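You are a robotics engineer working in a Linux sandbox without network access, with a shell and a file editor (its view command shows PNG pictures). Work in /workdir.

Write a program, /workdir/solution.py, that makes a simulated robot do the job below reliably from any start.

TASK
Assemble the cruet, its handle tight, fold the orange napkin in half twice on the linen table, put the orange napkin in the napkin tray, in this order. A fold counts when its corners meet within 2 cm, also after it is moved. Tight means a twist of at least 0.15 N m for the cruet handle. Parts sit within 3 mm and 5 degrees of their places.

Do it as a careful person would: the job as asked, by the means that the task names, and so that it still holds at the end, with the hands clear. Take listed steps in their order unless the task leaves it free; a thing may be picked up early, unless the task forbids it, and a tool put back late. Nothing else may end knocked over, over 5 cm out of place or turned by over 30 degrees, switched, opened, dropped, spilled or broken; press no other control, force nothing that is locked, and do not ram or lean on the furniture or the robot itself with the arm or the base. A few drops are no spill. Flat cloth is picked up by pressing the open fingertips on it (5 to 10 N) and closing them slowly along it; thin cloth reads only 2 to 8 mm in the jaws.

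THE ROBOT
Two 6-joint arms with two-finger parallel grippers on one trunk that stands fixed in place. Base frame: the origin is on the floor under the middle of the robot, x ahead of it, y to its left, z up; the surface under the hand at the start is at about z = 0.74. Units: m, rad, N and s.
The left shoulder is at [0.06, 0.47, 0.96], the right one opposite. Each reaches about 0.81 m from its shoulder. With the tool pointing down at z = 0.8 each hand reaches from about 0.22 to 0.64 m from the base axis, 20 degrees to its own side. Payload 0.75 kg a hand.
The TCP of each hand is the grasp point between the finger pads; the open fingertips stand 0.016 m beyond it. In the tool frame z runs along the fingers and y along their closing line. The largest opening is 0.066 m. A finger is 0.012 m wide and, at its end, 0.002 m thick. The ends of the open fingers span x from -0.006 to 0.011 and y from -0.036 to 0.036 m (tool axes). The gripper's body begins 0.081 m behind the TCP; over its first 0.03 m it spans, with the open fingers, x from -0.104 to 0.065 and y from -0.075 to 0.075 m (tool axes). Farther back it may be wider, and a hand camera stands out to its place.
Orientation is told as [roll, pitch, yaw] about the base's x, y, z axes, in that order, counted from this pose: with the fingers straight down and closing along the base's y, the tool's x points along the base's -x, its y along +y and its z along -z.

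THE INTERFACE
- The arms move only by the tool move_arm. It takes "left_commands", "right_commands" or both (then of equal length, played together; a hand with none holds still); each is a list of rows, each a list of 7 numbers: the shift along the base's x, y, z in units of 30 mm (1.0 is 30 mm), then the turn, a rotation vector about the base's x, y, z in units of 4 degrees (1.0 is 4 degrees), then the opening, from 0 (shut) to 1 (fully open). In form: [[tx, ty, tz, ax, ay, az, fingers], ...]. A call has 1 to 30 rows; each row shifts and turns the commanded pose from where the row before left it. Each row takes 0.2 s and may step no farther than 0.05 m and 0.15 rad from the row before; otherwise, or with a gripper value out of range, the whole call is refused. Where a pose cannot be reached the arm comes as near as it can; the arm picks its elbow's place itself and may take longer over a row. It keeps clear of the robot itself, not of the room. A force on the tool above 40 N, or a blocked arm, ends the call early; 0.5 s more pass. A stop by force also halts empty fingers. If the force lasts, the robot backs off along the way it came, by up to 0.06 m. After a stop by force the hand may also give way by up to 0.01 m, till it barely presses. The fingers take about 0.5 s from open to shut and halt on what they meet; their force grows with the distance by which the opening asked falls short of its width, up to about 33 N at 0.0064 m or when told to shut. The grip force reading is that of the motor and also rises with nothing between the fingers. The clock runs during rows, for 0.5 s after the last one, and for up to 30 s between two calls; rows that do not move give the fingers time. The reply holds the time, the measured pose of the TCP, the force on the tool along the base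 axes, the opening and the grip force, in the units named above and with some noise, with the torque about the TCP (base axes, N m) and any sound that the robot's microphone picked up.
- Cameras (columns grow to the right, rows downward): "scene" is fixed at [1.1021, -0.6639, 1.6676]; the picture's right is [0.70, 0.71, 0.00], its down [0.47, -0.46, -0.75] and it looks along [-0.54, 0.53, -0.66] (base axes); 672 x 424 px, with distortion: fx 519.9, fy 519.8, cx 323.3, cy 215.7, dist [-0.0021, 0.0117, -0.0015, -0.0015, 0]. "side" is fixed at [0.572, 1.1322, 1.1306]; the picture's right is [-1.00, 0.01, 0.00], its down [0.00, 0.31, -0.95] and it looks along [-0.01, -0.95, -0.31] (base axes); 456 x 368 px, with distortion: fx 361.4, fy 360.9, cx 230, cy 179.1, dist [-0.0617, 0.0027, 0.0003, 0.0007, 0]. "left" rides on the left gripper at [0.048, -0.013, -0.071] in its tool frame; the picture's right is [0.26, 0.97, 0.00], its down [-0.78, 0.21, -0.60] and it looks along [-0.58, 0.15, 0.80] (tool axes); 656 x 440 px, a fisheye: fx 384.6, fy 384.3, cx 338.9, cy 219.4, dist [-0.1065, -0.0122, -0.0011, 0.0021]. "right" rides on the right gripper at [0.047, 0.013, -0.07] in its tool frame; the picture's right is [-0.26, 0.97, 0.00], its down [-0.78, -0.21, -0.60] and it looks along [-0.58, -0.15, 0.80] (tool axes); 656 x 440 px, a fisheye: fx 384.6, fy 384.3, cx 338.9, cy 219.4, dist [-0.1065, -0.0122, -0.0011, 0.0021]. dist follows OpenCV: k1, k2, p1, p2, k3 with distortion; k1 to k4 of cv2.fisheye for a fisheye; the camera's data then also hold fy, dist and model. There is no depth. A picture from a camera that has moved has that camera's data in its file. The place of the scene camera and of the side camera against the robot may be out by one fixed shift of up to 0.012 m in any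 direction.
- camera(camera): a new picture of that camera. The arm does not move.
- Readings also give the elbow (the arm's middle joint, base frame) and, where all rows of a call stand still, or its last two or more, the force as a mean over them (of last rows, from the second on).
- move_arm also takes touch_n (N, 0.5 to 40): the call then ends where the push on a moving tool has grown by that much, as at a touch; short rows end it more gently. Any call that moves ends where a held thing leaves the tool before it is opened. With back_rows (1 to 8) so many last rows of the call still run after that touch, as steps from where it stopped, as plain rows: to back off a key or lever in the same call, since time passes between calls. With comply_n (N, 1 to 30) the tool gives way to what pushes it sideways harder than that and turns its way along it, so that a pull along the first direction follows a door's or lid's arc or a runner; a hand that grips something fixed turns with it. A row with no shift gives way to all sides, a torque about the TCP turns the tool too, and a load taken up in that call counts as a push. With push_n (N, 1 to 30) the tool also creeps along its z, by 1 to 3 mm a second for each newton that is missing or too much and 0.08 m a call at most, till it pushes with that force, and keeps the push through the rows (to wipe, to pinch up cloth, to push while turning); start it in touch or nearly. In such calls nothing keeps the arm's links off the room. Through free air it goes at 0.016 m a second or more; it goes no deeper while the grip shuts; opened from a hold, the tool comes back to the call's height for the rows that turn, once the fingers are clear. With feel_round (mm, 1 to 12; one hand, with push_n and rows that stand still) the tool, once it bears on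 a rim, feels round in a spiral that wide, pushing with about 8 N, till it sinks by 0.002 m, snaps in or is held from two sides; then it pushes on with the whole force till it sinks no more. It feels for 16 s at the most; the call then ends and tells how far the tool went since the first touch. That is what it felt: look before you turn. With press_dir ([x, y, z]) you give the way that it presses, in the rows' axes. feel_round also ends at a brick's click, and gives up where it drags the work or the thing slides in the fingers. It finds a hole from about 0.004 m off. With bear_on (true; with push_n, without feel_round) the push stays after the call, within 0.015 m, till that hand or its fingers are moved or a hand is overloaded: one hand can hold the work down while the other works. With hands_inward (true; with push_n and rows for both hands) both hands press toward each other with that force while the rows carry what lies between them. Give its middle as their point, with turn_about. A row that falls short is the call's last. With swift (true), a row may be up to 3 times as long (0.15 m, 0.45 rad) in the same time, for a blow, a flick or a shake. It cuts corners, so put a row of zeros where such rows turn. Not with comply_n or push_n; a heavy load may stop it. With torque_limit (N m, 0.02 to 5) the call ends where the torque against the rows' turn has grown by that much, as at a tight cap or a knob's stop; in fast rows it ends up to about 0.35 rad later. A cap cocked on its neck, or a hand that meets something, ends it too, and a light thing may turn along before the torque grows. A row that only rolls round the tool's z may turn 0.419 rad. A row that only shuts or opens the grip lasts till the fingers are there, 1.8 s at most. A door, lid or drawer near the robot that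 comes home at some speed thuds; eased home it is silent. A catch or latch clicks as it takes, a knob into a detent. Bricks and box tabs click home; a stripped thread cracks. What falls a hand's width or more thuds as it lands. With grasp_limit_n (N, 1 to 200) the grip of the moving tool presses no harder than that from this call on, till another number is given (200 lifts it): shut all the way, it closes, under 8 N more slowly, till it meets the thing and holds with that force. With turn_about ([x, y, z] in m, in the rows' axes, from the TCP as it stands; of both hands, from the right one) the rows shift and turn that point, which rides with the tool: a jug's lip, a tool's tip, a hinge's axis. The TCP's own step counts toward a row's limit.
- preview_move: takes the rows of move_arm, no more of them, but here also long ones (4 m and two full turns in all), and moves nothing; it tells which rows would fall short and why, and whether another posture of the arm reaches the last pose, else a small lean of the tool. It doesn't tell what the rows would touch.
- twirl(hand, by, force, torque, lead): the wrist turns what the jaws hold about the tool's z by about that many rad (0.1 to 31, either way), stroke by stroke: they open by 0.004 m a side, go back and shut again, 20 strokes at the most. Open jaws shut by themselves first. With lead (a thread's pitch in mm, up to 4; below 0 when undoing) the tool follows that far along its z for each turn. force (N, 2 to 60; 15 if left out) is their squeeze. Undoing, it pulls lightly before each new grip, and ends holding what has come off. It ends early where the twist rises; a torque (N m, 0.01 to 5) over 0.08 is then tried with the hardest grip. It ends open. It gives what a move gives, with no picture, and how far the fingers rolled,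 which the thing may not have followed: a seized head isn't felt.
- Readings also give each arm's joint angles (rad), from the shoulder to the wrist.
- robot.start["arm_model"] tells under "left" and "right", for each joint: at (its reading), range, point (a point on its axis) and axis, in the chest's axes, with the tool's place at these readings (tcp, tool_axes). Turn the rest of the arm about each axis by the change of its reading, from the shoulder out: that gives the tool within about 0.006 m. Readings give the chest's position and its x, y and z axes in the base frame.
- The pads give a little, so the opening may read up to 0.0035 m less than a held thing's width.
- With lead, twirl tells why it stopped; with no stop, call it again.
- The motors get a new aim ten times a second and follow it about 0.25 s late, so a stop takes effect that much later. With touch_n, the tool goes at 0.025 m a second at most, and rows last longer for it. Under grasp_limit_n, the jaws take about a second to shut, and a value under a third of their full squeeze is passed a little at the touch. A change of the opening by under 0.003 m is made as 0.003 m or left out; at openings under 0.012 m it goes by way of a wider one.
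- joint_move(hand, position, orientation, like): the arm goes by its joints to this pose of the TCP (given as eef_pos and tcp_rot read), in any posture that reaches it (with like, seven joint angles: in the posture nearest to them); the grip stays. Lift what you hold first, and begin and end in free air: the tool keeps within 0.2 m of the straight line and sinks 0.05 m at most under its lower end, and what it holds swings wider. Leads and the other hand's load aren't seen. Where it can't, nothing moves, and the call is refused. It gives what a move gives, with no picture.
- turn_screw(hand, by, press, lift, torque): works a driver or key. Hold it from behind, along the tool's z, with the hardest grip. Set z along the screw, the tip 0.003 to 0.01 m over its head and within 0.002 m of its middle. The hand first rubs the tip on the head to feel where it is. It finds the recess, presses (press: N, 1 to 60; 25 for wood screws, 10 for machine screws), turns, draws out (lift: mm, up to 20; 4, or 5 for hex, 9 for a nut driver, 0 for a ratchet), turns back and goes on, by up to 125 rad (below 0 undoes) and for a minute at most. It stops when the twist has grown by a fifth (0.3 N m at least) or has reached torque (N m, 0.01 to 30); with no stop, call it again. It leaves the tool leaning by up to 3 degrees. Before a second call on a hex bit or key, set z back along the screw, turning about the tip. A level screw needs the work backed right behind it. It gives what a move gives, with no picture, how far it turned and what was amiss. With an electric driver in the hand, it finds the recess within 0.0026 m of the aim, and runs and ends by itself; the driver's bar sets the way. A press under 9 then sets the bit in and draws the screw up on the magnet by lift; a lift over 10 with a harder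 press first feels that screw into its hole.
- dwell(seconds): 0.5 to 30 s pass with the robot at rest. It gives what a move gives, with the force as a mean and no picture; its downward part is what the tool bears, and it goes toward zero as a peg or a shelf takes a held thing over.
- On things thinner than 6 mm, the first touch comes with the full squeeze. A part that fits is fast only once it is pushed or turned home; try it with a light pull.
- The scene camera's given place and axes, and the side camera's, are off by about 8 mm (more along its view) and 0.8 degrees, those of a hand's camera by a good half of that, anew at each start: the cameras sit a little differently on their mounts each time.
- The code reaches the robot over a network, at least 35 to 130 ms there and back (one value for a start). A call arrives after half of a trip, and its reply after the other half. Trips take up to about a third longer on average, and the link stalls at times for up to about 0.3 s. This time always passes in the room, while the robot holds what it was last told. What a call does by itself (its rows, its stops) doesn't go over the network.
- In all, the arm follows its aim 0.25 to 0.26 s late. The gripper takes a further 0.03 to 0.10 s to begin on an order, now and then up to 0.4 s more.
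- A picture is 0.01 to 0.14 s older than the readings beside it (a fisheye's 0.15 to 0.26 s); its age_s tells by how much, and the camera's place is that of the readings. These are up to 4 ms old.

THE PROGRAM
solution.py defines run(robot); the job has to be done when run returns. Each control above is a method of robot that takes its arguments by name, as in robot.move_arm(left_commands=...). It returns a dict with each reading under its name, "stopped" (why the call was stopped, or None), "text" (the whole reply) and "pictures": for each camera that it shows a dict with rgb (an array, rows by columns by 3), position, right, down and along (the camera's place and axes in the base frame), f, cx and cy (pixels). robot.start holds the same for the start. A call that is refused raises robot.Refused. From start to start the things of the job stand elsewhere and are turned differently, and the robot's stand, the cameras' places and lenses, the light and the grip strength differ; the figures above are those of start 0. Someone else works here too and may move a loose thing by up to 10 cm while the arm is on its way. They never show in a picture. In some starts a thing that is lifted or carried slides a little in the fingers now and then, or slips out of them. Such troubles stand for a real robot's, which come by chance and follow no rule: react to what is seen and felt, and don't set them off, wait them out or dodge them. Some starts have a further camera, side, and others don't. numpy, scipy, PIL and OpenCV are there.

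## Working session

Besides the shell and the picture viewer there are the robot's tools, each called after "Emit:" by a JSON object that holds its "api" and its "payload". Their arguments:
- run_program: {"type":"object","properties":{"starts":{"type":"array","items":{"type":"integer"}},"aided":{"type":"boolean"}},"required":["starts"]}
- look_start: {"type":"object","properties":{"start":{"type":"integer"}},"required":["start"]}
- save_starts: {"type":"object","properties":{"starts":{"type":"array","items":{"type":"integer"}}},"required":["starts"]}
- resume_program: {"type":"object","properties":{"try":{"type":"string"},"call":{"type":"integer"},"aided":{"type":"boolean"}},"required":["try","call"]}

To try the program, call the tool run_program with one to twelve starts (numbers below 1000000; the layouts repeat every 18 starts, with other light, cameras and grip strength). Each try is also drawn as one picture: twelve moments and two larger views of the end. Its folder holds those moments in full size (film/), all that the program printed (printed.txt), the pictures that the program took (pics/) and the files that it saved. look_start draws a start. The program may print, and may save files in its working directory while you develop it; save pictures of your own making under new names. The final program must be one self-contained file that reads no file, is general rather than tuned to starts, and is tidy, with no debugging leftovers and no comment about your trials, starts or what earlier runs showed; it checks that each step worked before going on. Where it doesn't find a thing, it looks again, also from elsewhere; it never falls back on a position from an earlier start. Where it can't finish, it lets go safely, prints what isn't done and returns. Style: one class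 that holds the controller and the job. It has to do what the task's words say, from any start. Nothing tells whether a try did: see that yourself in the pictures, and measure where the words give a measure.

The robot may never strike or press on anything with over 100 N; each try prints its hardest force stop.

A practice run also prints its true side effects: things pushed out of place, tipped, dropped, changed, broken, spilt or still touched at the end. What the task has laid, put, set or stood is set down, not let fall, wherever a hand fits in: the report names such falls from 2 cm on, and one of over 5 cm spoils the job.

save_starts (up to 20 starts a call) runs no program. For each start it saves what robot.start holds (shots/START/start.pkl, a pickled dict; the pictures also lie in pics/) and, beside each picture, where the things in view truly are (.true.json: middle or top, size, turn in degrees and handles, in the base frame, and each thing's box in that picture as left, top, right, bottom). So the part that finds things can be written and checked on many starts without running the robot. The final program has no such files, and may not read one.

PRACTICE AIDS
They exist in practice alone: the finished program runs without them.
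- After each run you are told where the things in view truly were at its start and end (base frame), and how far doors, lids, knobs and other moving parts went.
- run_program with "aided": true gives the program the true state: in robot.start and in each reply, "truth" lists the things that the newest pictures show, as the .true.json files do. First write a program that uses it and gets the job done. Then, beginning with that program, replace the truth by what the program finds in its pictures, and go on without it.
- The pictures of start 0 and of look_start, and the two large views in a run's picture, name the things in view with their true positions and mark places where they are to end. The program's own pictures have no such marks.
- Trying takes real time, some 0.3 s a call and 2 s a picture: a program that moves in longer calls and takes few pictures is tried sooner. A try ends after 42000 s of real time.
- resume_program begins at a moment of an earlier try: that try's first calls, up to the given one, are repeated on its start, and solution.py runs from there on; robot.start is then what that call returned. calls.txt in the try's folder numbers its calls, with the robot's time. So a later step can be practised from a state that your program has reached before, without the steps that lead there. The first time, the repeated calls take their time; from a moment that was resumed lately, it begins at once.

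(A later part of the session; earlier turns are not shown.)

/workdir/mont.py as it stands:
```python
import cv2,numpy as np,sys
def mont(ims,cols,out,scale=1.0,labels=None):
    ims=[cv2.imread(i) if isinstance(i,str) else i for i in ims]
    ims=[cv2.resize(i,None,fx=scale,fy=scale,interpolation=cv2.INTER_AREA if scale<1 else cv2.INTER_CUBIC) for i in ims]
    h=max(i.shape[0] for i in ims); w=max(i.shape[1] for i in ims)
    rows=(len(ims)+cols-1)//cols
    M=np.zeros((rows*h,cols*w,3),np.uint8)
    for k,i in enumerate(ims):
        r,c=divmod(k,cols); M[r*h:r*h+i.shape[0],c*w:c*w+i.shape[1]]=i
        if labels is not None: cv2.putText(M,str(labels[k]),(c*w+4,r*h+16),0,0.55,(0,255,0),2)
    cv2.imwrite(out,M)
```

```bash
cd /workdir && cat src/30_control.py && cat src/70_napkin.py
```

```text
class Job:
    """The controller of both arms and the steps of the job."""

    def __init__(self, robot):
        self.robot = robot
        self.reading = robot.start
        self.arms = {hand: self.arm_record(hand) for hand in HANDS}
        self.stand = None             # pose of the cruet stand
        self.places = {}              # foot of each part where it was last seen
        self.handled = set()          # the parts that have been in the hand
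        self.seated = set()           # the parts that are on the stand
        self.sightings = []           # views with the pixels of landmarks in them
        self.marks = {}               # where each landmark lies
        self.scene_error = np.zeros(6)
        self.held = None              # pose of the part in the right hand, in the tool frame

    # ---- Arms ----

    def arm_record(self, hand):
        start = self.robot.start
        model, chest = start["arm_model"][hand], np.array(start["chest position"])
        chain = Record(rest=np.array(model["at"])[JOINTS], points=np.array(model["point"])[JOINTS] + chest,
                       axes=unit(np.array(model["axis"])[JOINTS]), tcp=np.array(model["tcp"]) + chest,
                       tool=turn(turn_vector(np.array(model["tool_axes"]).T)))
        arm = Record(read=chain, true=chain, skew=np.zeros(3), senses=np.zeros(6), aim=self.read_pose(hand),
                     opening=OPENING, ranges=np.array(model["range"])[JOINTS])
        picture = start["pictures"][hand]
        tcp, tool = arm.aim
        arm.mount = (tool.T @ (picture["position"] - tcp), tool.T @ self.camera_axes(picture))
        return arm

    def read_pose(self, hand):
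        return (np.array(self.reading[hand + "_eef_pos"]),
                Rotation.from_euler("xyz", self.reading[hand + "_tcp_rot"]).as_matrix() @ FINGERS_DOWN)

    def angles(self, hand):
        return inverse(self.arms[hand].read, self.read_pose(hand), np.array(self.reading[hand + "_joint angles"])[JOINTS])

    def pose(self, hand):
        """Where the tool truly is."""
        return forward(self.arms[hand].true, self.angles(hand))[:2]

    def tips(self, hand):
        place, tool = self.pose(hand)
        return place + tool @ TIPS

    def reaches(self, hand, pose):
        arm = self.arms[hand]
        if overreach(arm.true, pose, 0.98).any():
            return False
        angles = inverse(arm.true, pose, self.angles(hand))
        return np.minimum(angles - arm.ranges[:, 0], arm.ranges[:, 1] - angles).min() > 0.025

    def tips_at(self, hand, place, tool, axis=None):
        """The pose with the fingertips at a place; to reach it the tool leans about an axis, or its closing line."""
        axis = tool[:, 1] if axis is None else axis
        tools = [turn(lean * axis) @ tool for lean in sorted(np.arange(-35, 36) * 0.04, key=abs)]
        poses = [(place - leaning @ TIPS, leaning) for leaning in tools if leaning[2, 2] < -0.7]
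        return next((pose for pose in poses if self.reaches(hand, pose)),
                    min(poses, key=lambda pose: norm(overreach(self.arms[hand].true, pose, 0.9))))

    def width(self, hand):
        return self.reading[hand + "_grip_width"]

    def upward_force(self, hand):
        return self.reading.get(hand + "_mean force", self.reading[hand + "_wrist_force"])[2]

    def send(self, aims, **options):
        """Play commanded poses, one a row, in as many calls as it takes; returns why it stopped early, if it did."""
        for first in range(0, max(map(len, aims.values())), 30):
            stopped = self.play({hand: poses[first:first + 30] for hand, poses in aims.items()}, **options)
            if stopped:
                return stopped
        return None

    def play(self, aims, openings=(), **options):
        """One call of move_arm, keeping track of the pose and the opening that each hand is left aiming at."""
        passed = {hand: [self.arms[hand].aim] for hand in aims}
        for hand, poses in aims.items():
            arm, rows = self.arms[hand], []
            for row, (place, tool) in enumerate(poses):
                arm.opening = openings[row] if row < len(openings) else arm.opening
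                shift, spin = place - arm.aim[0], turn_vector(tool @ arm.aim[1].T)
                shift, spin = shift / max(1, norm(shift) / 0.049), spin / max(1, norm(spin) / 0.148)
                rows.append([*map(float, shift / 0.03), *map(float, spin / np.radians(4)), float(arm.opening / OPENING)])
                arm.aim = arm.aim[0] + shift, turn(spin) @ arm.aim[1]
                passed[hand].append(arm.aim)
            options[hand + "_commands"] = rows
        self.reading = self.robot.move_arm(**options)
        stopped = self.reading["stopped"] or "".join(self.reading["text"].partition("out of reach")[1:]).split("\n")[0]
        for hand in aims if stopped else ():
            arm, (place, tool) = self.arms[hand], self.read_pose(hand)
            if "row's line" in stopped or not self.reading["stopped"]:
                row = int(re.search(r"rows? (\d+)", stopped)[1])
                start, end = passed[hand][row - 1:row + 1]
                way = unit(end[0] - start[0]) * (norm(end[0] - start[0]) > 1e-6)
                arm.aim = end[0] + way * ((place - end[0]) @ way), end[1]
            else:
                arm.aim = place, tool
        return stopped

    def follow(self, paths, rest=1, **options):
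        """Lead the hands through true poses, one a row, with their joints' sag and friction made up for."""
        aims = {}
        for hand, path in paths.items():
            arm, angles, aims[hand] = self.arms[hand], self.angles(hand), []
            for pose in path:
                wanted = inverse(arm.true, pose, angles)
                arm.senses = np.clip(arm.senses + (wanted - angles) / 0.001, -1, 1)
                angles = wanted
                aims[hand].append(forward(arm.read, angles + joint_lead(arm.read, angles, arm.senses))[:2])
            aims[hand] += aims[hand][-1:] * rest
        return self.send(aims, **options)

    def move(self, *goals, step=0.025, **options):
        """Move in straight lines through goals, each a dict of a true pose for every hand that takes part."""
        paths = {hand: [self.pose(hand)] for hand in goals[0]}
        for goal in goals:
            count = max(max(norm(goal[hand][0] - path[-1][0]) / step,
                            norm(turn_vector(goal[hand][1] @ path[-1][1].T)) / 0.11) for hand, path in paths.items())
            for hand, path in paths.items():
                path += between(path[-1], goal[hand], int(count) + 1)
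        return self.follow({hand: path[1:] for hand, path in paths.items()}, **options)

    def settle(self, hand, pose, point, within=0.0006):
        """Come down on a pose in the same way again and again, aiming off by the last miss of a point of the tool."""
        arm, (place, axes) = self.arms[hand], pose
        angles = inverse(arm.true, pose, self.angles(hand))
        arm.senses = np.where(inverse(arm.true, (place - 0.01 * UP, axes), angles) < angles, -1.0, 1.0)
        for attempt in range(8):
            angles = inverse(arm.true, (place, axes), angles)
            back = angles + joint_lead(arm.read, angles, -arm.senses) - 0.006 * arm.senses
            ahead = angles + joint_lead(arm.read, angles, arm.senses)
            self.send({hand: [forward(arm.read, back + (ahead - back) * t)[:2] for t in (0, 0, 0.6, 0.85, 1, 1)]})
            tcp, tool = self.pose(hand)
            miss = pose[0] - tcp + (pose[1] - tool) @ point
            if norm(miss * [1, 1, 0.3]) < within + 0.00005 * attempt:
                break
            place = place + miss / min(attempt + 1.3, 3)

    def lower(self, hand, depth, step=0.002, **options):
        """Shift the aim truly straight down, so that the joints keep their lead."""
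        arm = self.arms[hand]
        aim = inverse(arm.read, arm.aim, self.angles(hand))
        tcp, tool = forward(arm.true, aim)[:2]
        path = between((tcp, tool), (tcp - depth * UP, tool), min(int(abs(depth) / step) + 1, 29))
        return self.send({hand: [forward(arm.read, inverse(arm.true, pose, aim))[:2] for pose in path + path[-1:]]},
                         **options)

    def roll(self, hand, angle, step, **options):
        """Turn the wrist alone, clockwise as the tool sees it."""
        place, tool = self.arms[hand].aim
        turns = np.linspace(0, angle, int(abs(angle) / step) + 2)[1:]
        return self.send({hand: [(place, tool @ turn(UP * a)) for a in turns]}, **options)

    def relax(self, hand):
        """Take the lead for friction out of the aim, so that the arm stays put when shaken."""
        arm, angles = self.arms[hand], self.angles(hand)
        arm.senses = np.zeros(6)
        self.send({hand: [forward(arm.read, angles + joint_lead(arm.read, angles, arm.senses))[:2]]})

    def stay(self, hands, rows, **options):
        return self.send({hand: [self.arms[hand].aim] * rows for hand in hands}, **options)

    def set_opening(self, hands, opening, rows=3, **options):
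        for hand in hands:
            self.arms[hand].opening = min(opening, OPENING)
        return self.stay(hands, rows, **options)

    def reset_aim(self, hand):
        """In free air, give the arm an absolute aim, so that the commanded pose is known exactly."""
        place, tool = self.read_pose(hand)
        place = place + 0.01 * UP
        try:
            self.reading = self.robot.joint_move(hand=hand, position=place.tolist(),
                                                 orientation=list(self.reading[hand + "_tcp_rot"]),
                                                 like=list(self.reading[hand + "_joint angles"]))
        except self.robot.Refused:
            return
        self.arms[hand].aim = place, tool

    # ---- Cameras ----

    @staticmethod
    def camera_axes(picture):
        return turn(turn_vector(np.array([picture["right"], picture["down"], picture["along"]]).T))

    def look(self, camera):
        """A new picture with its camera's true pose and a mask of the pixels that show the room."""
        picture = self.robot.camera(camera=camera)["pictures"][camera]
        rgb = np.asarray(picture["rgb"], np.float32)
        view = Record(camera=camera, rgb=rgb, image=cv2.GaussianBlur(255 * (rgb / 255) ** 0.75, (0, 0), 0.7),
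                      focal=np.array([picture["f"], picture.get("fy", picture["f"])]),
                      centre=np.array([picture["cx"], picture["cy"]]), dist=np.array(picture.get("dist", [0.0] * 5)),
                      fisheye=picture.get("model") == "fisheye",
                      given=(np.array(picture["position"]), self.camera_axes(picture)))
        free = np.zeros(rgb.shape[:2], np.float32)
        free[1:-1, 1:-1] = 1
        if camera in HANDS:
            view.angles = self.angles(camera)
            view.place, view.axes = self.arms[camera].mount
            for side in (-1, 1):
                for block in (FINGER_BLOCKS + [0, self.width(camera) / 2, 0]) * [1, side, 1]:
                    cloud = np.linspace(block[:, None], block[None], 6).reshape(-1, 3)
                    cv2.fillConvexPoly(free, cv2.convexHull(project(view, cloud).astype(np.int32)), 0)
        view.free = cv2.erode(free, np.ones((7, 7)))
        return self.located(view)

    def located(self, view):
        """The view with its camera's pose as the calibration now has it."""
        if view.camera in HANDS:
            arm = self.arms[view.camera]
            tcp, tool = forward(arm.true, view.angles)[:2]
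            skewed = tool @ turn(arm.skew)
            view.place, view.axes = tcp + TIP * tool[:, 2] + skewed @ (arm.mount[0] - TIP * UP), skewed @ arm.mount[1]
        else:
            view.place, view.axes = view.given[0] + self.scene_error[:3], turn(self.scene_error[3:]) @ view.given[1]
        return view

    def calibrate_camera(self, hand):
        """Find the hand camera's place on the tool from the dark fingers' edges; returns the share that fits."""
        arm, view = self.arms[hand], self.look(hand)
        view.place, view.axes = arm.mount
        points, tangents = [], []
        for side in (-1, 1):
            for start, end in (FINGER_EDGES + [0, self.width(hand) / 2, 0]) * [1, side, 1]:
                points.append(np.linspace(start, end, 22)[1:-1])
                tangents.append(np.tile((end - start) * side, (20, 1)))
        points, tangents = np.vstack(points), np.vstack(tangents)
        normals = edge_normals(view, points, tangents)[1]
        ticks = np.arange(-0.016, 0.0161, 0.001)
        shifts = np.stack(np.meshgrid(ticks, ticks[4:-4], ticks), -1).reshape(-1, 1, 3)
        pixels = project(view, points[::3] - shifts)
        light = np.log(cv2.GaussianBlur(view.rgb.max(2), (0, 0), 1.5) + 20)
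        contrast = sample(light, pixels + 4 * normals[::3]) - sample(light, pixels - 4 * normals[::3])
        shift = shifts[np.clip(contrast, -0.8, 0.8).sum(1).argmax(), 0]
        for reach in (6, 3, 2):
            pixels, normals = edge_normals(view, points - shift, tangents)
            offsets, strength = find_edges(view.image, pixels, normals, reach, np.full((len(pixels), 3), -0.5))
            targets, good = pixels + normals * offsets[:, None], strength > 10
            fit = least_squares(lambda s: ((project(view, points - s) - targets) * normals).sum(1) * good, shift,
                                loss="soft_l1", f_scale=0.4, x_scale=0.001)
            shift = fit.x
        share = np.mean(good & (np.abs(fit.fun) < 1.2))
        if share > 0.6:
            arm.mount = arm.mount[0] + shift, arm.mount[1]
        return share

    def note_marks(self, view, marks):
        """Keep the pixels at which a view shows landmarks."""
        if marks:
            self.marks.update(marks)
            self.sightings.append((view, list(marks), project(view, list(marks.values()))))

    def calibrate_arms(self):
        """Fit the arms' and cameras' errors to all landmarks seen; returns the share of sightings that agree."""
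        doubt, names = np.r_[ARM_DOUBT, ARM_DOUBT, SCENE_DOUBT], list(self.marks)

        def misses(values):
            *arm_errors, self.scene_error = np.split(values[:len(doubt)] * doubt, [len(ARM_DOUBT), -6])
            for arm, errors in zip(self.arms.values(), arm_errors):
                arm.true, arm.skew = with_errors(arm.read, errors), errors[-3:]
            for name, place in zip(names, values[len(doubt):].reshape(-1, 2) / 100):
                self.marks[name] = at_height(place, self.marks[name][2])
            return np.concatenate([(project(self.located(view), [self.marks[name] for name in seen]) - pixels).ravel()
                                   for view, seen, pixels in self.sightings])

        def costs(values, scale):
            miss = misses(values)
            return np.r_[2 * np.sign(miss) * scale * np.sqrt(np.log1p((miss / scale) ** 2)), values[:len(doubt)]]

        values = np.r_[np.zeros(len(doubt)), np.ravel([self.marks[name][:2] for name in names]) * 100]
        for scale in (20.0, 1.5):
            values = least_squares(costs, values, args=(scale,), max_nfev=25).x
        return np.mean(np.abs(misses(values)) < 2)


    # ---- Taking hold of cloth ----

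    def press(self, hand, pose):
        """Go down from a pose until the fingertips press with about 7 N; returns the place that they are kept from."""
        self.settle(hand, pose, TIPS, 0.0015)
        level, depth = self.tips(hand)[2], 0.012
        for _ in range(4):
            self.lower(hand, depth, step=0.004)
            level -= depth
            depth = 0.0045 - (self.tips(hand)[2] - level)
            if depth < 0.0008:
                break
        return at_height(self.tips(hand), level)

    def outward(self, hand, place):
        return bearing(heading(place - self.arms[hand].true.points[0]))

    def pinch(self, hand, poses, openings, give=0.0):
        """Press the fingertips down from the first pose and shut them slowly, along the others."""
        (place, tool), self.arms[hand].opening = poses[0], openings[0]
        self.move(*[{hand: (place + rise * UP, tool)} for rise in (0.06, 0.005)], step=0.02)
        shift = self.press(hand, poses[0]) - place - tool @ TIPS + give - 0.003 * self.outward(hand, place)
        self.follow({hand: [(place + shift, tool) for place, tool in poses]}, rest=5, openings=openings)
        return self.holds_cloth([hand])

    def nip(self, hand, spot, yaw):
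        """Pinch up a pleat that runs along yaw."""
        return self.pinch(hand, [self.tips_at(hand, spot + 0.009 * UP, pointing_down(yaw))] * 7, np.linspace(0.044, 0, 7))

    def scoop(self, hand, spot, yaw):
        """Take up an edge on the left of yaw: one finger rests on a spot while the other sweeps the edge up to it."""
        openings = np.linspace(0.058, 0, 9)
        poses = [self.tips_at(hand, off(Record(origin=spot, yaw=yaw), 0, opening / 2, 0.01),
                              turn(-tilt * bearing(yaw)) @ pointing_down(yaw))
                 for opening, tilt in zip(openings, np.linspace(0.02, 0.07, 9))]
        return self.pinch(hand, poses, openings, 0.003 * bearing(yaw - np.pi / 2))

    def spade_pose(self, hand, spot, yaw, opening, roll):
        """The pose with the fingers slanting along yaw, one above the other, and the lower one's tip at a spot."""
        tool = pitched(hand, yaw, 0.78) @ turn(-SIDE[hand] * roll * UP)
        return spot + (opening / 2 + 0.002) * SIDE[hand] * tool[:, 1] - tool @ TIPS, tool

    def take_corner(self, hand, corner, raised, style):
        """Slip the lower finger under a hem near its raised point, slide it to the corner and shut the hand there."""
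        inboard, self.arms[hand].opening = -SIDE[hand], style.opening

        def at(ahead, aside, height, roll=0.0, opening=style.opening):
            return self.spade_pose(hand, off(corner, ahead, inboard * aside, height), corner.yaw + inboard * style.slant,
                                   opening, roll)

        self.move({hand: at(-0.01, -0.1 * style.slant, 0.075)})
        seen = fit_edges([self.look(hand)], corner, [(0, 0.04 * inboard), (0, 0), (0.06, 0)][::inboard], 0.05, 0.5)
        if not seen:
            return False
        corner = Record(origin=seen.origin, yaw=heading(raised - seen.origin) - inboard * np.pi / 2)
        entry = norm((raised - seen.origin)[:2]) - style.gap
        self.move({hand: at(-0.027, entry - 0.015, 0.025, style.roll)}, {hand: at(-0.027, entry, style.height, style.roll)})
        self.move({hand: at(0.018, entry, style.height, style.roll)}, {hand: at(0.018, entry - 0.04, 0.004, style.roll / 3)},
                  {hand: at(*style.grip, 0.004)}, step=0.01)
        openings = np.linspace(style.opening, 0, 7)
        self.follow({hand: [at(*style.grip, 0.004, 0.0, opening) for opening in openings]}, rest=5, openings=openings)
        return self.holds_cloth([hand])

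    def holding(self, hand, spot, tool):
        """The pose with the fingertips at a spot, leaning away from the shoulder as far as it takes to reach."""
        axis = np.cross(self.outward(hand, spot), UP)
        poses = [(spot - leaning @ TIPS, leaning) for leaning in (turn(lean * axis) @ tool for lean in np.arange(0, 1.1, 0.03))]
        return next((pose for pose in poses if self.reaches(hand, pose)), poses[-1])

    def holds_cloth(self, hands):
        return all(0.0011 < self.width(hand) < 0.014 for hand in hands)

    def drop_flaps(self, poses, way, width):
        """Open the hands with the fingers on the cloth's side at rest, so that the held corners fall flat that way."""
        openings = np.linspace(0, width, 5)
        self.follow({hand: [(place + opening / 2 * at_height(tool[:, 1] * np.sign(tool[:, 1] @ way), abs(tool[2, 1])), tool)
                            for opening in openings] for hand, (place, tool) in poses.items()}, rest=3, openings=openings)
        self.lift_off(poses, 0.01 * way)

    def lift_off(self, hands, shift=0.0):
        self.move(*[{hand: self.holding(hand, self.tips(hand) + shift + rise * UP, self.pose(hand)[1]) for hand in hands}
                    for rise in (0.005, 0.08)], step=0.015)

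    def let_go(self, hands):
        self.set_opening(hands, 0.06)
        self.lift_off(hands)

    # ---- Folding the napkin ----

    def slide_napkin(self, hem):
        """Slide the open napkin under the fingertips until its near hem lies where both hands can slip under it."""
        def at(hand, frame, height):
            spot = off(frame, 0.21, 0.12 * SIDE[hand], height)
            return self.tips_at(hand, spot, pointing_down(heading(self.outward(hand, spot))))

        self.set_opening(HANDS, 0.015, rows=1)
        self.move(*[{hand: at(hand, hem, height) for hand in HANDS} for height in (0.1, 0.02)])
        shift, spin = OPEN_HEM.origin - hem.origin, OPEN_HEM.yaw - hem.yaw
        frames = [Record(origin=hem.origin + t * shift, yaw=hem.yaw + t * spin) for t in np.linspace(0, 1, 20)]
        levels = {hand: self.press(hand, at(hand, hem, 0.01))[2] - TABLE_Z for hand in HANDS}
        self.follow({hand: [at(hand, frame, levels[hand]) for frame in frames] for hand in HANDS})
        self.lift_off(HANDS)

    def take_hem(self, hem):
        """Take the near hem by its corners: each hand in turn raises it for the other."""
        way = bearing(hem.yaw)
        if not self.nip("left", off(hem, 0.012), hem.yaw):
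            return False
        self.move({"left": self.holding("left", off(hem, 0.02, 0, 0.051), turn(-0.4 * way) @ pointing_down(hem.yaw))}, step=0.015)
        if not self.take_corner("right", Record(origin=off(hem, -0.01, -0.137), yaw=hem.yaw), off(hem, 0.008), UNDER_PLEAT):
            return False
        self.let_go(["left"])
        top = at_height(self.tips("right") + [0.03, -0.02, 0], TABLE_Z + 0.12)
        self.move({"right": self.holding("right", top, pitched("right", hem.yaw + 0.3, 0)),
                   "left": self.spade_pose("left", off(hem, -0.01, 0.08, 0.08), hem.yaw, OPENING, 0.6)})
        return self.take_corner("left", Record(origin=off(hem, -0.02, 0.14), yaw=hem.yaw), top, UNDER_CORNER)

    def hem_poses(self, hem, ahead, height, pitch=0.0):
        """Poses that hold the hem by its corners, ahead of the line on which it is to lie."""
        return {hand: self.holding(hand, off(hem, ahead - OVERLAP[hand], SIDE[hand] * SPAN / 2, height),
                                   pitched(hand, hem.yaw - SIDE[hand] * TOE_IN, pitch)) for hand in HANDS}

    def lower_hem(self, hem):
        """The hem that lies on the table under the hands."""
        views = [self.look(camera) for camera in ("scene", *HANDS)]
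        return fit_edges(views, hem, [(0.05, HALF), (0, HALF), (0, -HALF), (0.05, -HALF)], 0.06, 0.15) or hem

    def hang(self):
        hem = Record(origin=OPEN_HEM.origin, yaw=0.0)
        self.move(self.hem_poses(hem, 0.05, 0.13), self.hem_poses(hem, 0.09, 0.35), self.hem_poses(FOLDED_HEM, 0, 0.35),
                  step=0.02, rest=10)

    def lay_folded(self):
        """Lay the lower half of the hanging napkin down and bring the upper half back over it."""
        hem = FOLDED_HEM
        for index, leg in enumerate(LAYING):
            hem = self.lower_hem(hem) if index else hem
            self.move(*[self.hem_poses(hem, *point) for point in leg], step=0.012)
        self.drop_flaps(self.hem_poses(hem, *LAYING[-1][-1]), -bearing(hem.yaw), 0.04)

    def take_end(self, strip):
        """Take the folded strip's near end: the left hand scoops up its fold and raises it for the right."""
        way = bearing(strip.yaw)
        fold, pair = [Record(origin=corner, yaw=strip.yaw) for corner in strip.corners[:2]]
        self.move({"left": self.tips_at("left", off(fold, 0.01, -0.016, 0.07), pointing_down(strip.yaw))}, step=0.035)
        fold = fit_edges([self.look("left")], fold, [(0.1, 0), (0, 0), (0, -0.08)], 0.04, 0.2)
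        if not fold or not self.scoop("left", off(fold, 0.02, -0.045), fold.yaw):
            return None
        span = (self.tips("left") - pair.origin) @ np.cross(UP, way)
        self.move({"left": self.holding("left", off(pair, 0.025, span - 0.03, 0.066), turn(-0.55 * way) @ pointing_down(strip.yaw))},
                  step=0.015)
        return span if self.take_corner("right", pair, off(pair, 0.003, span - 0.03), UNDER_FOLD) else None

    def end_poses(self, pair, span, ahead, height, pitch, roll):
        """Poses that hold the strip's end, ahead of the corners on which it is to lie."""
        way = bearing(pair.yaw)
        return {"right": self.holding("right", off(pair, ahead, 0.028, height), pitched("right", pair.yaw, pitch, 0.4)),
                "left": self.holding("left", off(pair, ahead, span + 0.006, height + 0.008),
                                     turn(-0.55 * way) @ pointing_down(pair.yaw + roll))}

    def lower_pair(self, pair, radius):
        """The two corners that lie on the table at the strip's far end."""
        views = [self.look(camera) for camera in ("scene", *HANDS)]
        return fit_edges(views, pair, [(-0.08, 0), (0, 0), (0, 0.16)], radius, 4 * radius) or pair

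    def flip_end(self, strip, span):
        """Draw the strip within reach by its near end and turn that end over onto the far one."""
        start = Record(origin=self.tips("right") - 0.028 * bearing(strip.yaw + np.pi / 2), yaw=strip.yaw)
        yaw = heading(strip.corners[2] - DRAWN_IN)
        pair = Record(origin=DRAWN_IN + 0.225 * bearing(yaw), yaw=yaw)
        self.move(self.end_poses(start, span, -0.02, 0.08, 0.3, 0.6), self.end_poses(pair, span, -0.225, 0.15, -0.1, 1.5), step=0.012)
        for leg, radius in zip(FLIPPING, (0.07, 0.03)):
            pair = self.lower_pair(pair, radius)
            self.move(*[self.end_poses(pair, span, *point) for point in leg], step=0.012)
        poses = self.end_poses(pair, span, *FLIPPING[-1][-1])
        self.drop_flaps({"left": poses["left"]}, bearing(pair.yaw + 1), 0.06)
        self.drop_flaps({"right": poses["right"]}, bearing(pair.yaw), 0.04)
        self.move({"left": self.holding("left", off(pair, -0.15, 0.2, 0.2), pointing_down(0.5))}, step=0.04)
        return pair

    def near_hem(self):
        napkin = self.find_napkin()
        return Record(origin=napkin.corners[:2].mean(0), yaw=heading(napkin.corners[0] - napkin.corners[1]) - np.pi / 2)

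    def first_fold(self):
        hem = self.near_hem()
        if norm(hem.origin - OPEN_HEM.origin) > 0.015 or abs(hem.yaw) > 0.05:
            self.slide_napkin(hem)
            hem = self.near_hem()
        if not self.take_hem(hem):
            raise Unfinished("the napkin's corners could not be taken up")
        self.hang()
        self.lay_folded()

    def second_fold(self):
        strip = self.find_napkin(FOLDED_HEM.yaw - np.pi / 2)
        span = self.take_end(strip)
        if not span:
            raise Unfinished("the folded napkin's end could not be taken up")
        self.flip_end(strip, span)

    # ---- Putting the napkin away ----
```

```bash
cd /workdir && cat src/60_napkin_see.py && cat dev/n4.py && cat tmp/whole.py && cat tmp/o.sh
```

```text
    # ---- Seeing the napkin and its tray ----

    def stand_back(self, ahead=0.3, aside=0.24):
        self.move({hand: self.tips_at(hand, np.array([ahead, aside * SIDE[hand], TABLE_Z + 0.23]),
                                      pointing_down(-0.9 * SIDE[hand])) for hand in HANDS}, step=0.04)

    def overviews(self):
        """Pictures of the table from all cameras, with the hands somewhere else each time."""
        for spot in ((0.3, 0.24), (0.26, 0.4), (0.4, 0.45)):
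            self.stand_back(*spot)
            yield [self.look(camera) for camera in ("scene", *HANDS)]

    def find_napkin(self, facing=0.0):
        for views in self.overviews():
            napkin = cloth_outline(views, facing)
            if napkin:
                return napkin
        raise Unfinished("the napkin is not to be seen")

    def find_tray(self):
        """The middle of the napkin tray's rim and the way across it that leads to the left."""
        for spot, yaw in (((0.45, 0.3), 0.0), ((0.45, 0.3), -1.57), ((0.45, 0.45), 0.0), ((0.6, 0.3), 0.0)):
            self.move({"left": viewpoint(at_height(spot, TABLE_Z), 0.25, yaw, 0.13)}, step=0.04)
            tray = square_rim([self.look("scene"), self.look("left")], at_height(spot, RIM_Z))
            if tray:
                return tray
        raise Unfinished("the napkin tray is not to be seen")

"""tracing on top of the napkin pipeline"""
from tr import *
import os,job
del Exp.tips
def variant():
    n=int(open('/workdir/tmp/variant').read()); open('/workdir/tmp/variant','w').write(str(n+1)); return n
def i(v): return str(np.round(np.array(v)*1e3).astype(int).tolist()).replace(', ',',')
def rel(f,p): return (p-at_height(f.origin,0))@turn(UP*f.yaw)
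_fit=job.fit_edges
class N4(Trace):
    stage=0; limit=.035; busy=('orange napkin',)
    def __init__(j,robot,state=None):
        super().__init__(robot,state)
        for h in HANDS: j.arms[h].ranges=np.array([[-3.054,3.054],[-1.815,1.2217],[.035,3.107],[-3.054,3.054],[-1.83,2.199],[-3.054,3.054]])
        def fit(views,frame,path,*a):
            r=_fit(views,frame,path,*a); C=j.T(False)[0]
            if not r: print(f'[{j.robot.n}] NO FIT',i(rel(frame,C))); return r
            K=np.array(path)[1:-1]; Q=rel(r,C)
            print(f'[{j.robot.n}] fit {r.merit:.2f} moved',i(rel(frame,r.origin)[:2]),i(r.yaw-frame.yaw),'true',*[f'{k}'+i(Q[k,:2]-p) for p in K for k in range(4) if norm(Q[k]-[*p,0])<.03]); j.frame=r
            return r
        job.fit_edges=fit
    def watch(j):
        j.busy=tuple(set(j.busy)|{'orange napkin'}); super().watch()
    def T(j,new=True):
        if new: j.robot.camera(camera='scene')
        t=j.robot.true('orange napkin')
        return (np.array(t['own_corners'])-UP*.74,t['top_z']-.74) if t else (np.zeros((4,3)),0)
    def W(j): return 'w'+i([j.width(h)*10 for h in HANDS])
    def state(j,l,yaw=None,new=True):
        C,top=j.T(new); M=turn(UP*(j.frame.yaw if yaw is None else yaw))[:,:2]
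        pairs=((0,3),(1,2)) if j.stage<2 else ((3,2),(0,2),(1,2),(0,3),(0,1),(3,1)); g=max(norm(C[a]-C[b]) for a,b in pairs)
        print(f'[{j.robot.n}] ##',l,*[f'{a}-{b}'+i((C[a]-C[b])@M) for a,b in pairs[:3]],'z',i(C[:,2]),'gap',i(g),'top',i(top))
        return g
    def C(j,l,*cams):
        j.pics(*cams); C,top=j.T(); print(f'[{j.robot.n}]',l,i(C),j.W(),*[h[0]+i(j.tips(h)-UP*.74) for h in HANDS]); return C+UP*.74
    def held_at(j,hand,new=False):
        C=j.T(new)[0]+UP*.74; return hand[0]+' '+' '.join(f'{k}'+i((C[k]-j.tips(hand))@j.pose(hand)[1]) for k in range(4) if norm(C[k]-j.tips(hand))<.07 and C[k,2]>.746)
    def find_napkin(j,*a,**k):
        n=super().find_napkin(*a,**k); C=j.T(False)[0]
        print(f'[{j.robot.n}] found',i(n.corners[:,:2]),'size',i(n.size),'yaw',round(n.yaw,2),'fill',round(n.area/n.size.prod(),2),'err',i([e for e in (norm((C-c)[:,:2]).min() for c in n.corners) if e<.06])); return n
    def find_tray(j):
        t=super().find_tray(); T=j.robot.true('napkin tray'); print(f'[{j.robot.n}] tray',round(t.merit,2),i(t.middle),round(np.degrees(t.yaw)),T and (i(T['centre']),T['yaw'])); return t
    def pinch(j,*a):
        r=super().pinch(*a); print(f'[{j.robot.n}] pinch',j.W()); return r
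    def take_corner(j,hand,*a):
        r=super().take_corner(hand,*a); print(f'[{j.robot.n}] corner',r,j.W(),j.held_at(hand,True)); return r
    def follow(j,paths,**k):
        o=k.get('openings',[0]); h=list(paths)[0]
        if o[0]>0 and paths[h][0][1][2,2]>-.8: j.pics(h)
        return super().follow(paths,**k)
    def take_hem(j,hem):
        j.hem=hem; j.save('take'); return super().take_hem(hem)
    def hang(j):
        j.save('two'); super().hang(); j.save('hang')
    def drop_flaps(j,poses,*a):
        j.T(); print(f'[{j.robot.n}] drop',j.W(),*[j.held_at(h)+' at'+i(rel(j.frame,j.tips(h))-UP*.74) for h in poses]); super().drop_flaps(poses,*a)
    def lay_folded(j,*a):
        r=super().lay_folded(*a); j.stage=1; j.state('fold1'); j.save('fold1'); return r
    def flip_end(j,*a):
        j.args=a; j.save('held2'); r=j.pair=super().flip_end(*a); j.stage=2; j.state('fold2'); j.save('fold2'); return r
import sys; sys.path[:0]=['/workdir/dev']
from n4 import *
def run(robot):
    j=N4(robot); j.survey(); j.save('survey')
    try: j.first_fold(); j.second_fold(); j.find_napkin(j.pair.yaw)
    except Unfinished as e: print(e)
#!/bin/bash
cd /workdir; for r in "$@"; do for d in runs/${r}*; do echo "== $d" $(grep SAVED $d/out.txt | awk '{print $2"@"$4}'); cat $d/out.txt | sed 's/np.float64//g;s/F\[[^]]*\] //g;s/\.0\b//g' | grep -v "!!.*orange\|bread\|^SAVED\|^calib 1\|^calib 0.9" | grep -v "${SKIP:-zzzz}" | sed "s/ hand out of reach, approached as far as the arm can/ OOR/;s/out of reach, approached as far as the arm can/OOR/" | cut -c1-150; done; done
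```

```bash
cd /workdir && cat src/45_survey.py && cat tmp/s091.py && cat tmp/pick.py tmp/zz.py && ls tries 2>/dev/null | tail -5; ls
```

```text
    def find_stand(self, spread):
        """Look for the cruet stand from where the right hand is, then from above the right half of the table."""
        for spot in (None, (0.42, -0.35), (0.3, -0.25), (0.3, -0.5), (0.55, -0.45), (0.52, -0.2)):
            if spot:
                self.move({"right": (at_height(spot, TABLE_Z + 0.27), FINGERS_DOWN)}, step=0.04)
            view = self.look("right")
            fit = self.search_stand(view, view.place + 0.13 * bearing(heading(view.axes[:, 2])), spread)
            if fit.support > 0.6:
                return fit
        raise Unfinished("the cruet stand is not to be seen")

    def sight_marks(self, camera, stand, corners):
        """Take a picture and note the napkin's corners and the stand's rings in it."""
        view, marks = self.look(camera), {}
        for index, corner in enumerate(corners):
            corner = cloth_corner(view, corner, inward_ways(corners, index), 0.07)
            if corner is not None:
                marks[index] = corner
        if norm(view.place - stand) < 0.33:
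            fit = self.search_stand(view, stand, ROUGH)
            if fit.support > 0.6 and fit.count > 250:
                for name in POTS:
                    ray = fit.place + fit.axes @ at_height(PARTS[name].seat, RING_Z) - view.place
                    marks[name] = view.place + ray * (TRAY_Z + RING_Z - view.place[2]) / ray[2]
        self.note_marks(view, marks)

    def survey(self):
        """Look at the stand and the napkin from several sides, to learn where the hands and cameras truly are."""
        for hand in HANDS:
            self.reset_aim(hand)
        uncalibrated = set(HANDS)
        for _ in range(3):
            self.sightings, self.marks = [], {}
            stand, corners = self.find_stand(ROUGH).place, (cloth_outline([self.look("scene")], 0.0) or self.find_napkin()).corners
            near, left, right = (corners[0] + corners[1]) / 2, (corners[0] + corners[3]) / 2, corners[1:3].mean(0)
            self.sight_marks("scene", stand, corners)
            for stations in (((near, 0.23, 0.0, 0.02), (stand, 0.14, 0.0, 0.05)),
                             ((corners[0], 0.12, -0.8, 0.05), (stand, 0.14, -1.2, 0.05)),
                             ((left, 0.23, -1.57, 0.04), (stand, 0.14, 1.2, 0.05)),
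                             ((corners[3], 0.12, -0.8, 0.08), (right, 0.23, 1.57, 0.04)),
                             ((left, 0.2, 0.0, 0.17), (corners[1], 0.16, 0.8, 0.05)),
                             ((corners[0], 0.25, -0.8, 0.02), (stand, 0.22, 0.2, 0.15))):
                self.move({hand: viewpoint(*station) for hand, station in zip(HANDS, stations)}, step=0.04)
                uncalibrated = {hand for hand in sorted(uncalibrated) if self.calibrate_camera(hand) < 0.85}
                for hand in HANDS:
                    self.sight_marks(hand, stand, corners)
            if self.calibrate_arms() > 0.9 and all(name in self.marks for name in POTS):
                return
        raise Unfinished("the cameras' views do not agree")

import sys; sys.path[:0]=['/workdir/dev','/workdir/tmp']
from s089 import *
def run(robot):
    j=N6(robot,'090*/fold2'); v=variant(); P=lambda x,y,z:np.array([x,y,.74+z])
    for h in HANDS: j.reset_aim(h)
    j.move({'left':j.tips_at('left',P(.33,.2,.2),pointing_down(1.)),'right':j.tips_at('right',P(.3,-.24,.23),pointing_down(.9))})
    n=j.find_napkin(np.pi); j.save('found')
    b=Record(edge=n.corners[2:].mean(0),inward=-bearing(n.yaw),along=bearing(n.yaw-np.pi/2),depth=.044,inset=0.,lean=0.)
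    j.hover({'left':b}); j.pics('left'); j.pinch({'left':b}); j.state('pinched'); j.save('pinched'); t=j.tips('left'); y0=heading(b.along)
    at=lambda p,y:{'left':j.tips_at('left',p,pointing_down(y))}
    if v==0: K=[(at_height(t,.78),y0),(P(t[0]-.01,.06,.07),y0-.7),(P(.37,.14,.08),0),(P(.445,.22,.085),-.2),(P(.445,.3,.075),0),(P(.445,.385,.025),0)]
    else: K=[(at_height(t,.8),y0),(at_height(t,.93),y0),(P(.4,.12,.21),.6),(P(.445,.21,.2),0),(P(.445,.3,.12),0),(P(.445,.385,.025),0)]
    for k in K: j.move(at(*k),step=.012); j.state('drag')
    j.let_go(['left']); j.stand_back(); j.C('end','left'); j.state('end',False); print(j.robot.true('napkin tray')['centre'])
import sys,glob,cv2,os; sys.path[:0]=['/workdir','/workdir/dev']
from mont import mont; from rec import *
# usage: pick.py cols scale run:call,call ...
ims=[]; L=[]
for a in sys.argv[3:]:
    r,cs=a.split(':'); d=glob.glob('/workdir/runs/'+r+'*')[0]; S={s['n']:s for s in shots(d)}
    for c in cs.split(','): s=S[int(c)]; ims.append(cv2.resize(s['pic']['rgb'][...,::-1].copy(),(656,440))); L.append(f"{r} {c} {s['cam']}")
mont(ims,int(sys.argv[1]),'/workdir/tmp/m.png',float(sys.argv[2]),L)
import sys,glob,cv2; sys.path[:0]=['/workdir','/workdir/dev']
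from off import *
# zz.py cols size  run:call:x,y,z(mm, z above table):half ...
W=int(sys.argv[2]); ims=[];L=[]; cache={}
for a in sys.argv[3:]:
    r,n,c,half=a.split(':'); d=glob.glob('/workdir/runs/'+r+'*')[0]
    if d not in cache: cache[d]={s['n']:s for s in shots(d)}
    p=cache[d][int(n)]['pic']; c=np.array([float(x) for x in c.split(',')])/1000+[0,0,.74]
    v=Record(place=np.array(p['position']),axes=np.array([p['right'],p['down'],p['along']]).T,dist=np.array(p['dist']),fisheye=p.get('model')=='fisheye',focal=p['f'],centre=np.array([p['cx'],p['cy']]))
    u=project(v,c); k=W/2/(float(half)/1000/norm(c-v.place)*p['f'])
    ims.append(cv2.warpAffine(p['rgb'][...,::-1].copy(),np.array([[k,0,W/2-k*u[0]],[0,k,W*.37-k*u[1]]]),(W,int(W*.75)),flags=cv2.INTER_CUBIC)); L.append(r+' '+n)
mont(ims,int(sys.argv[1]),'/workdir/tmp/m.png',1,L)
__pycache__
build.sh
dev
job.py
mont.py
pics
rep.sh
runs
shots
solution.py
src
start0
tmp
```

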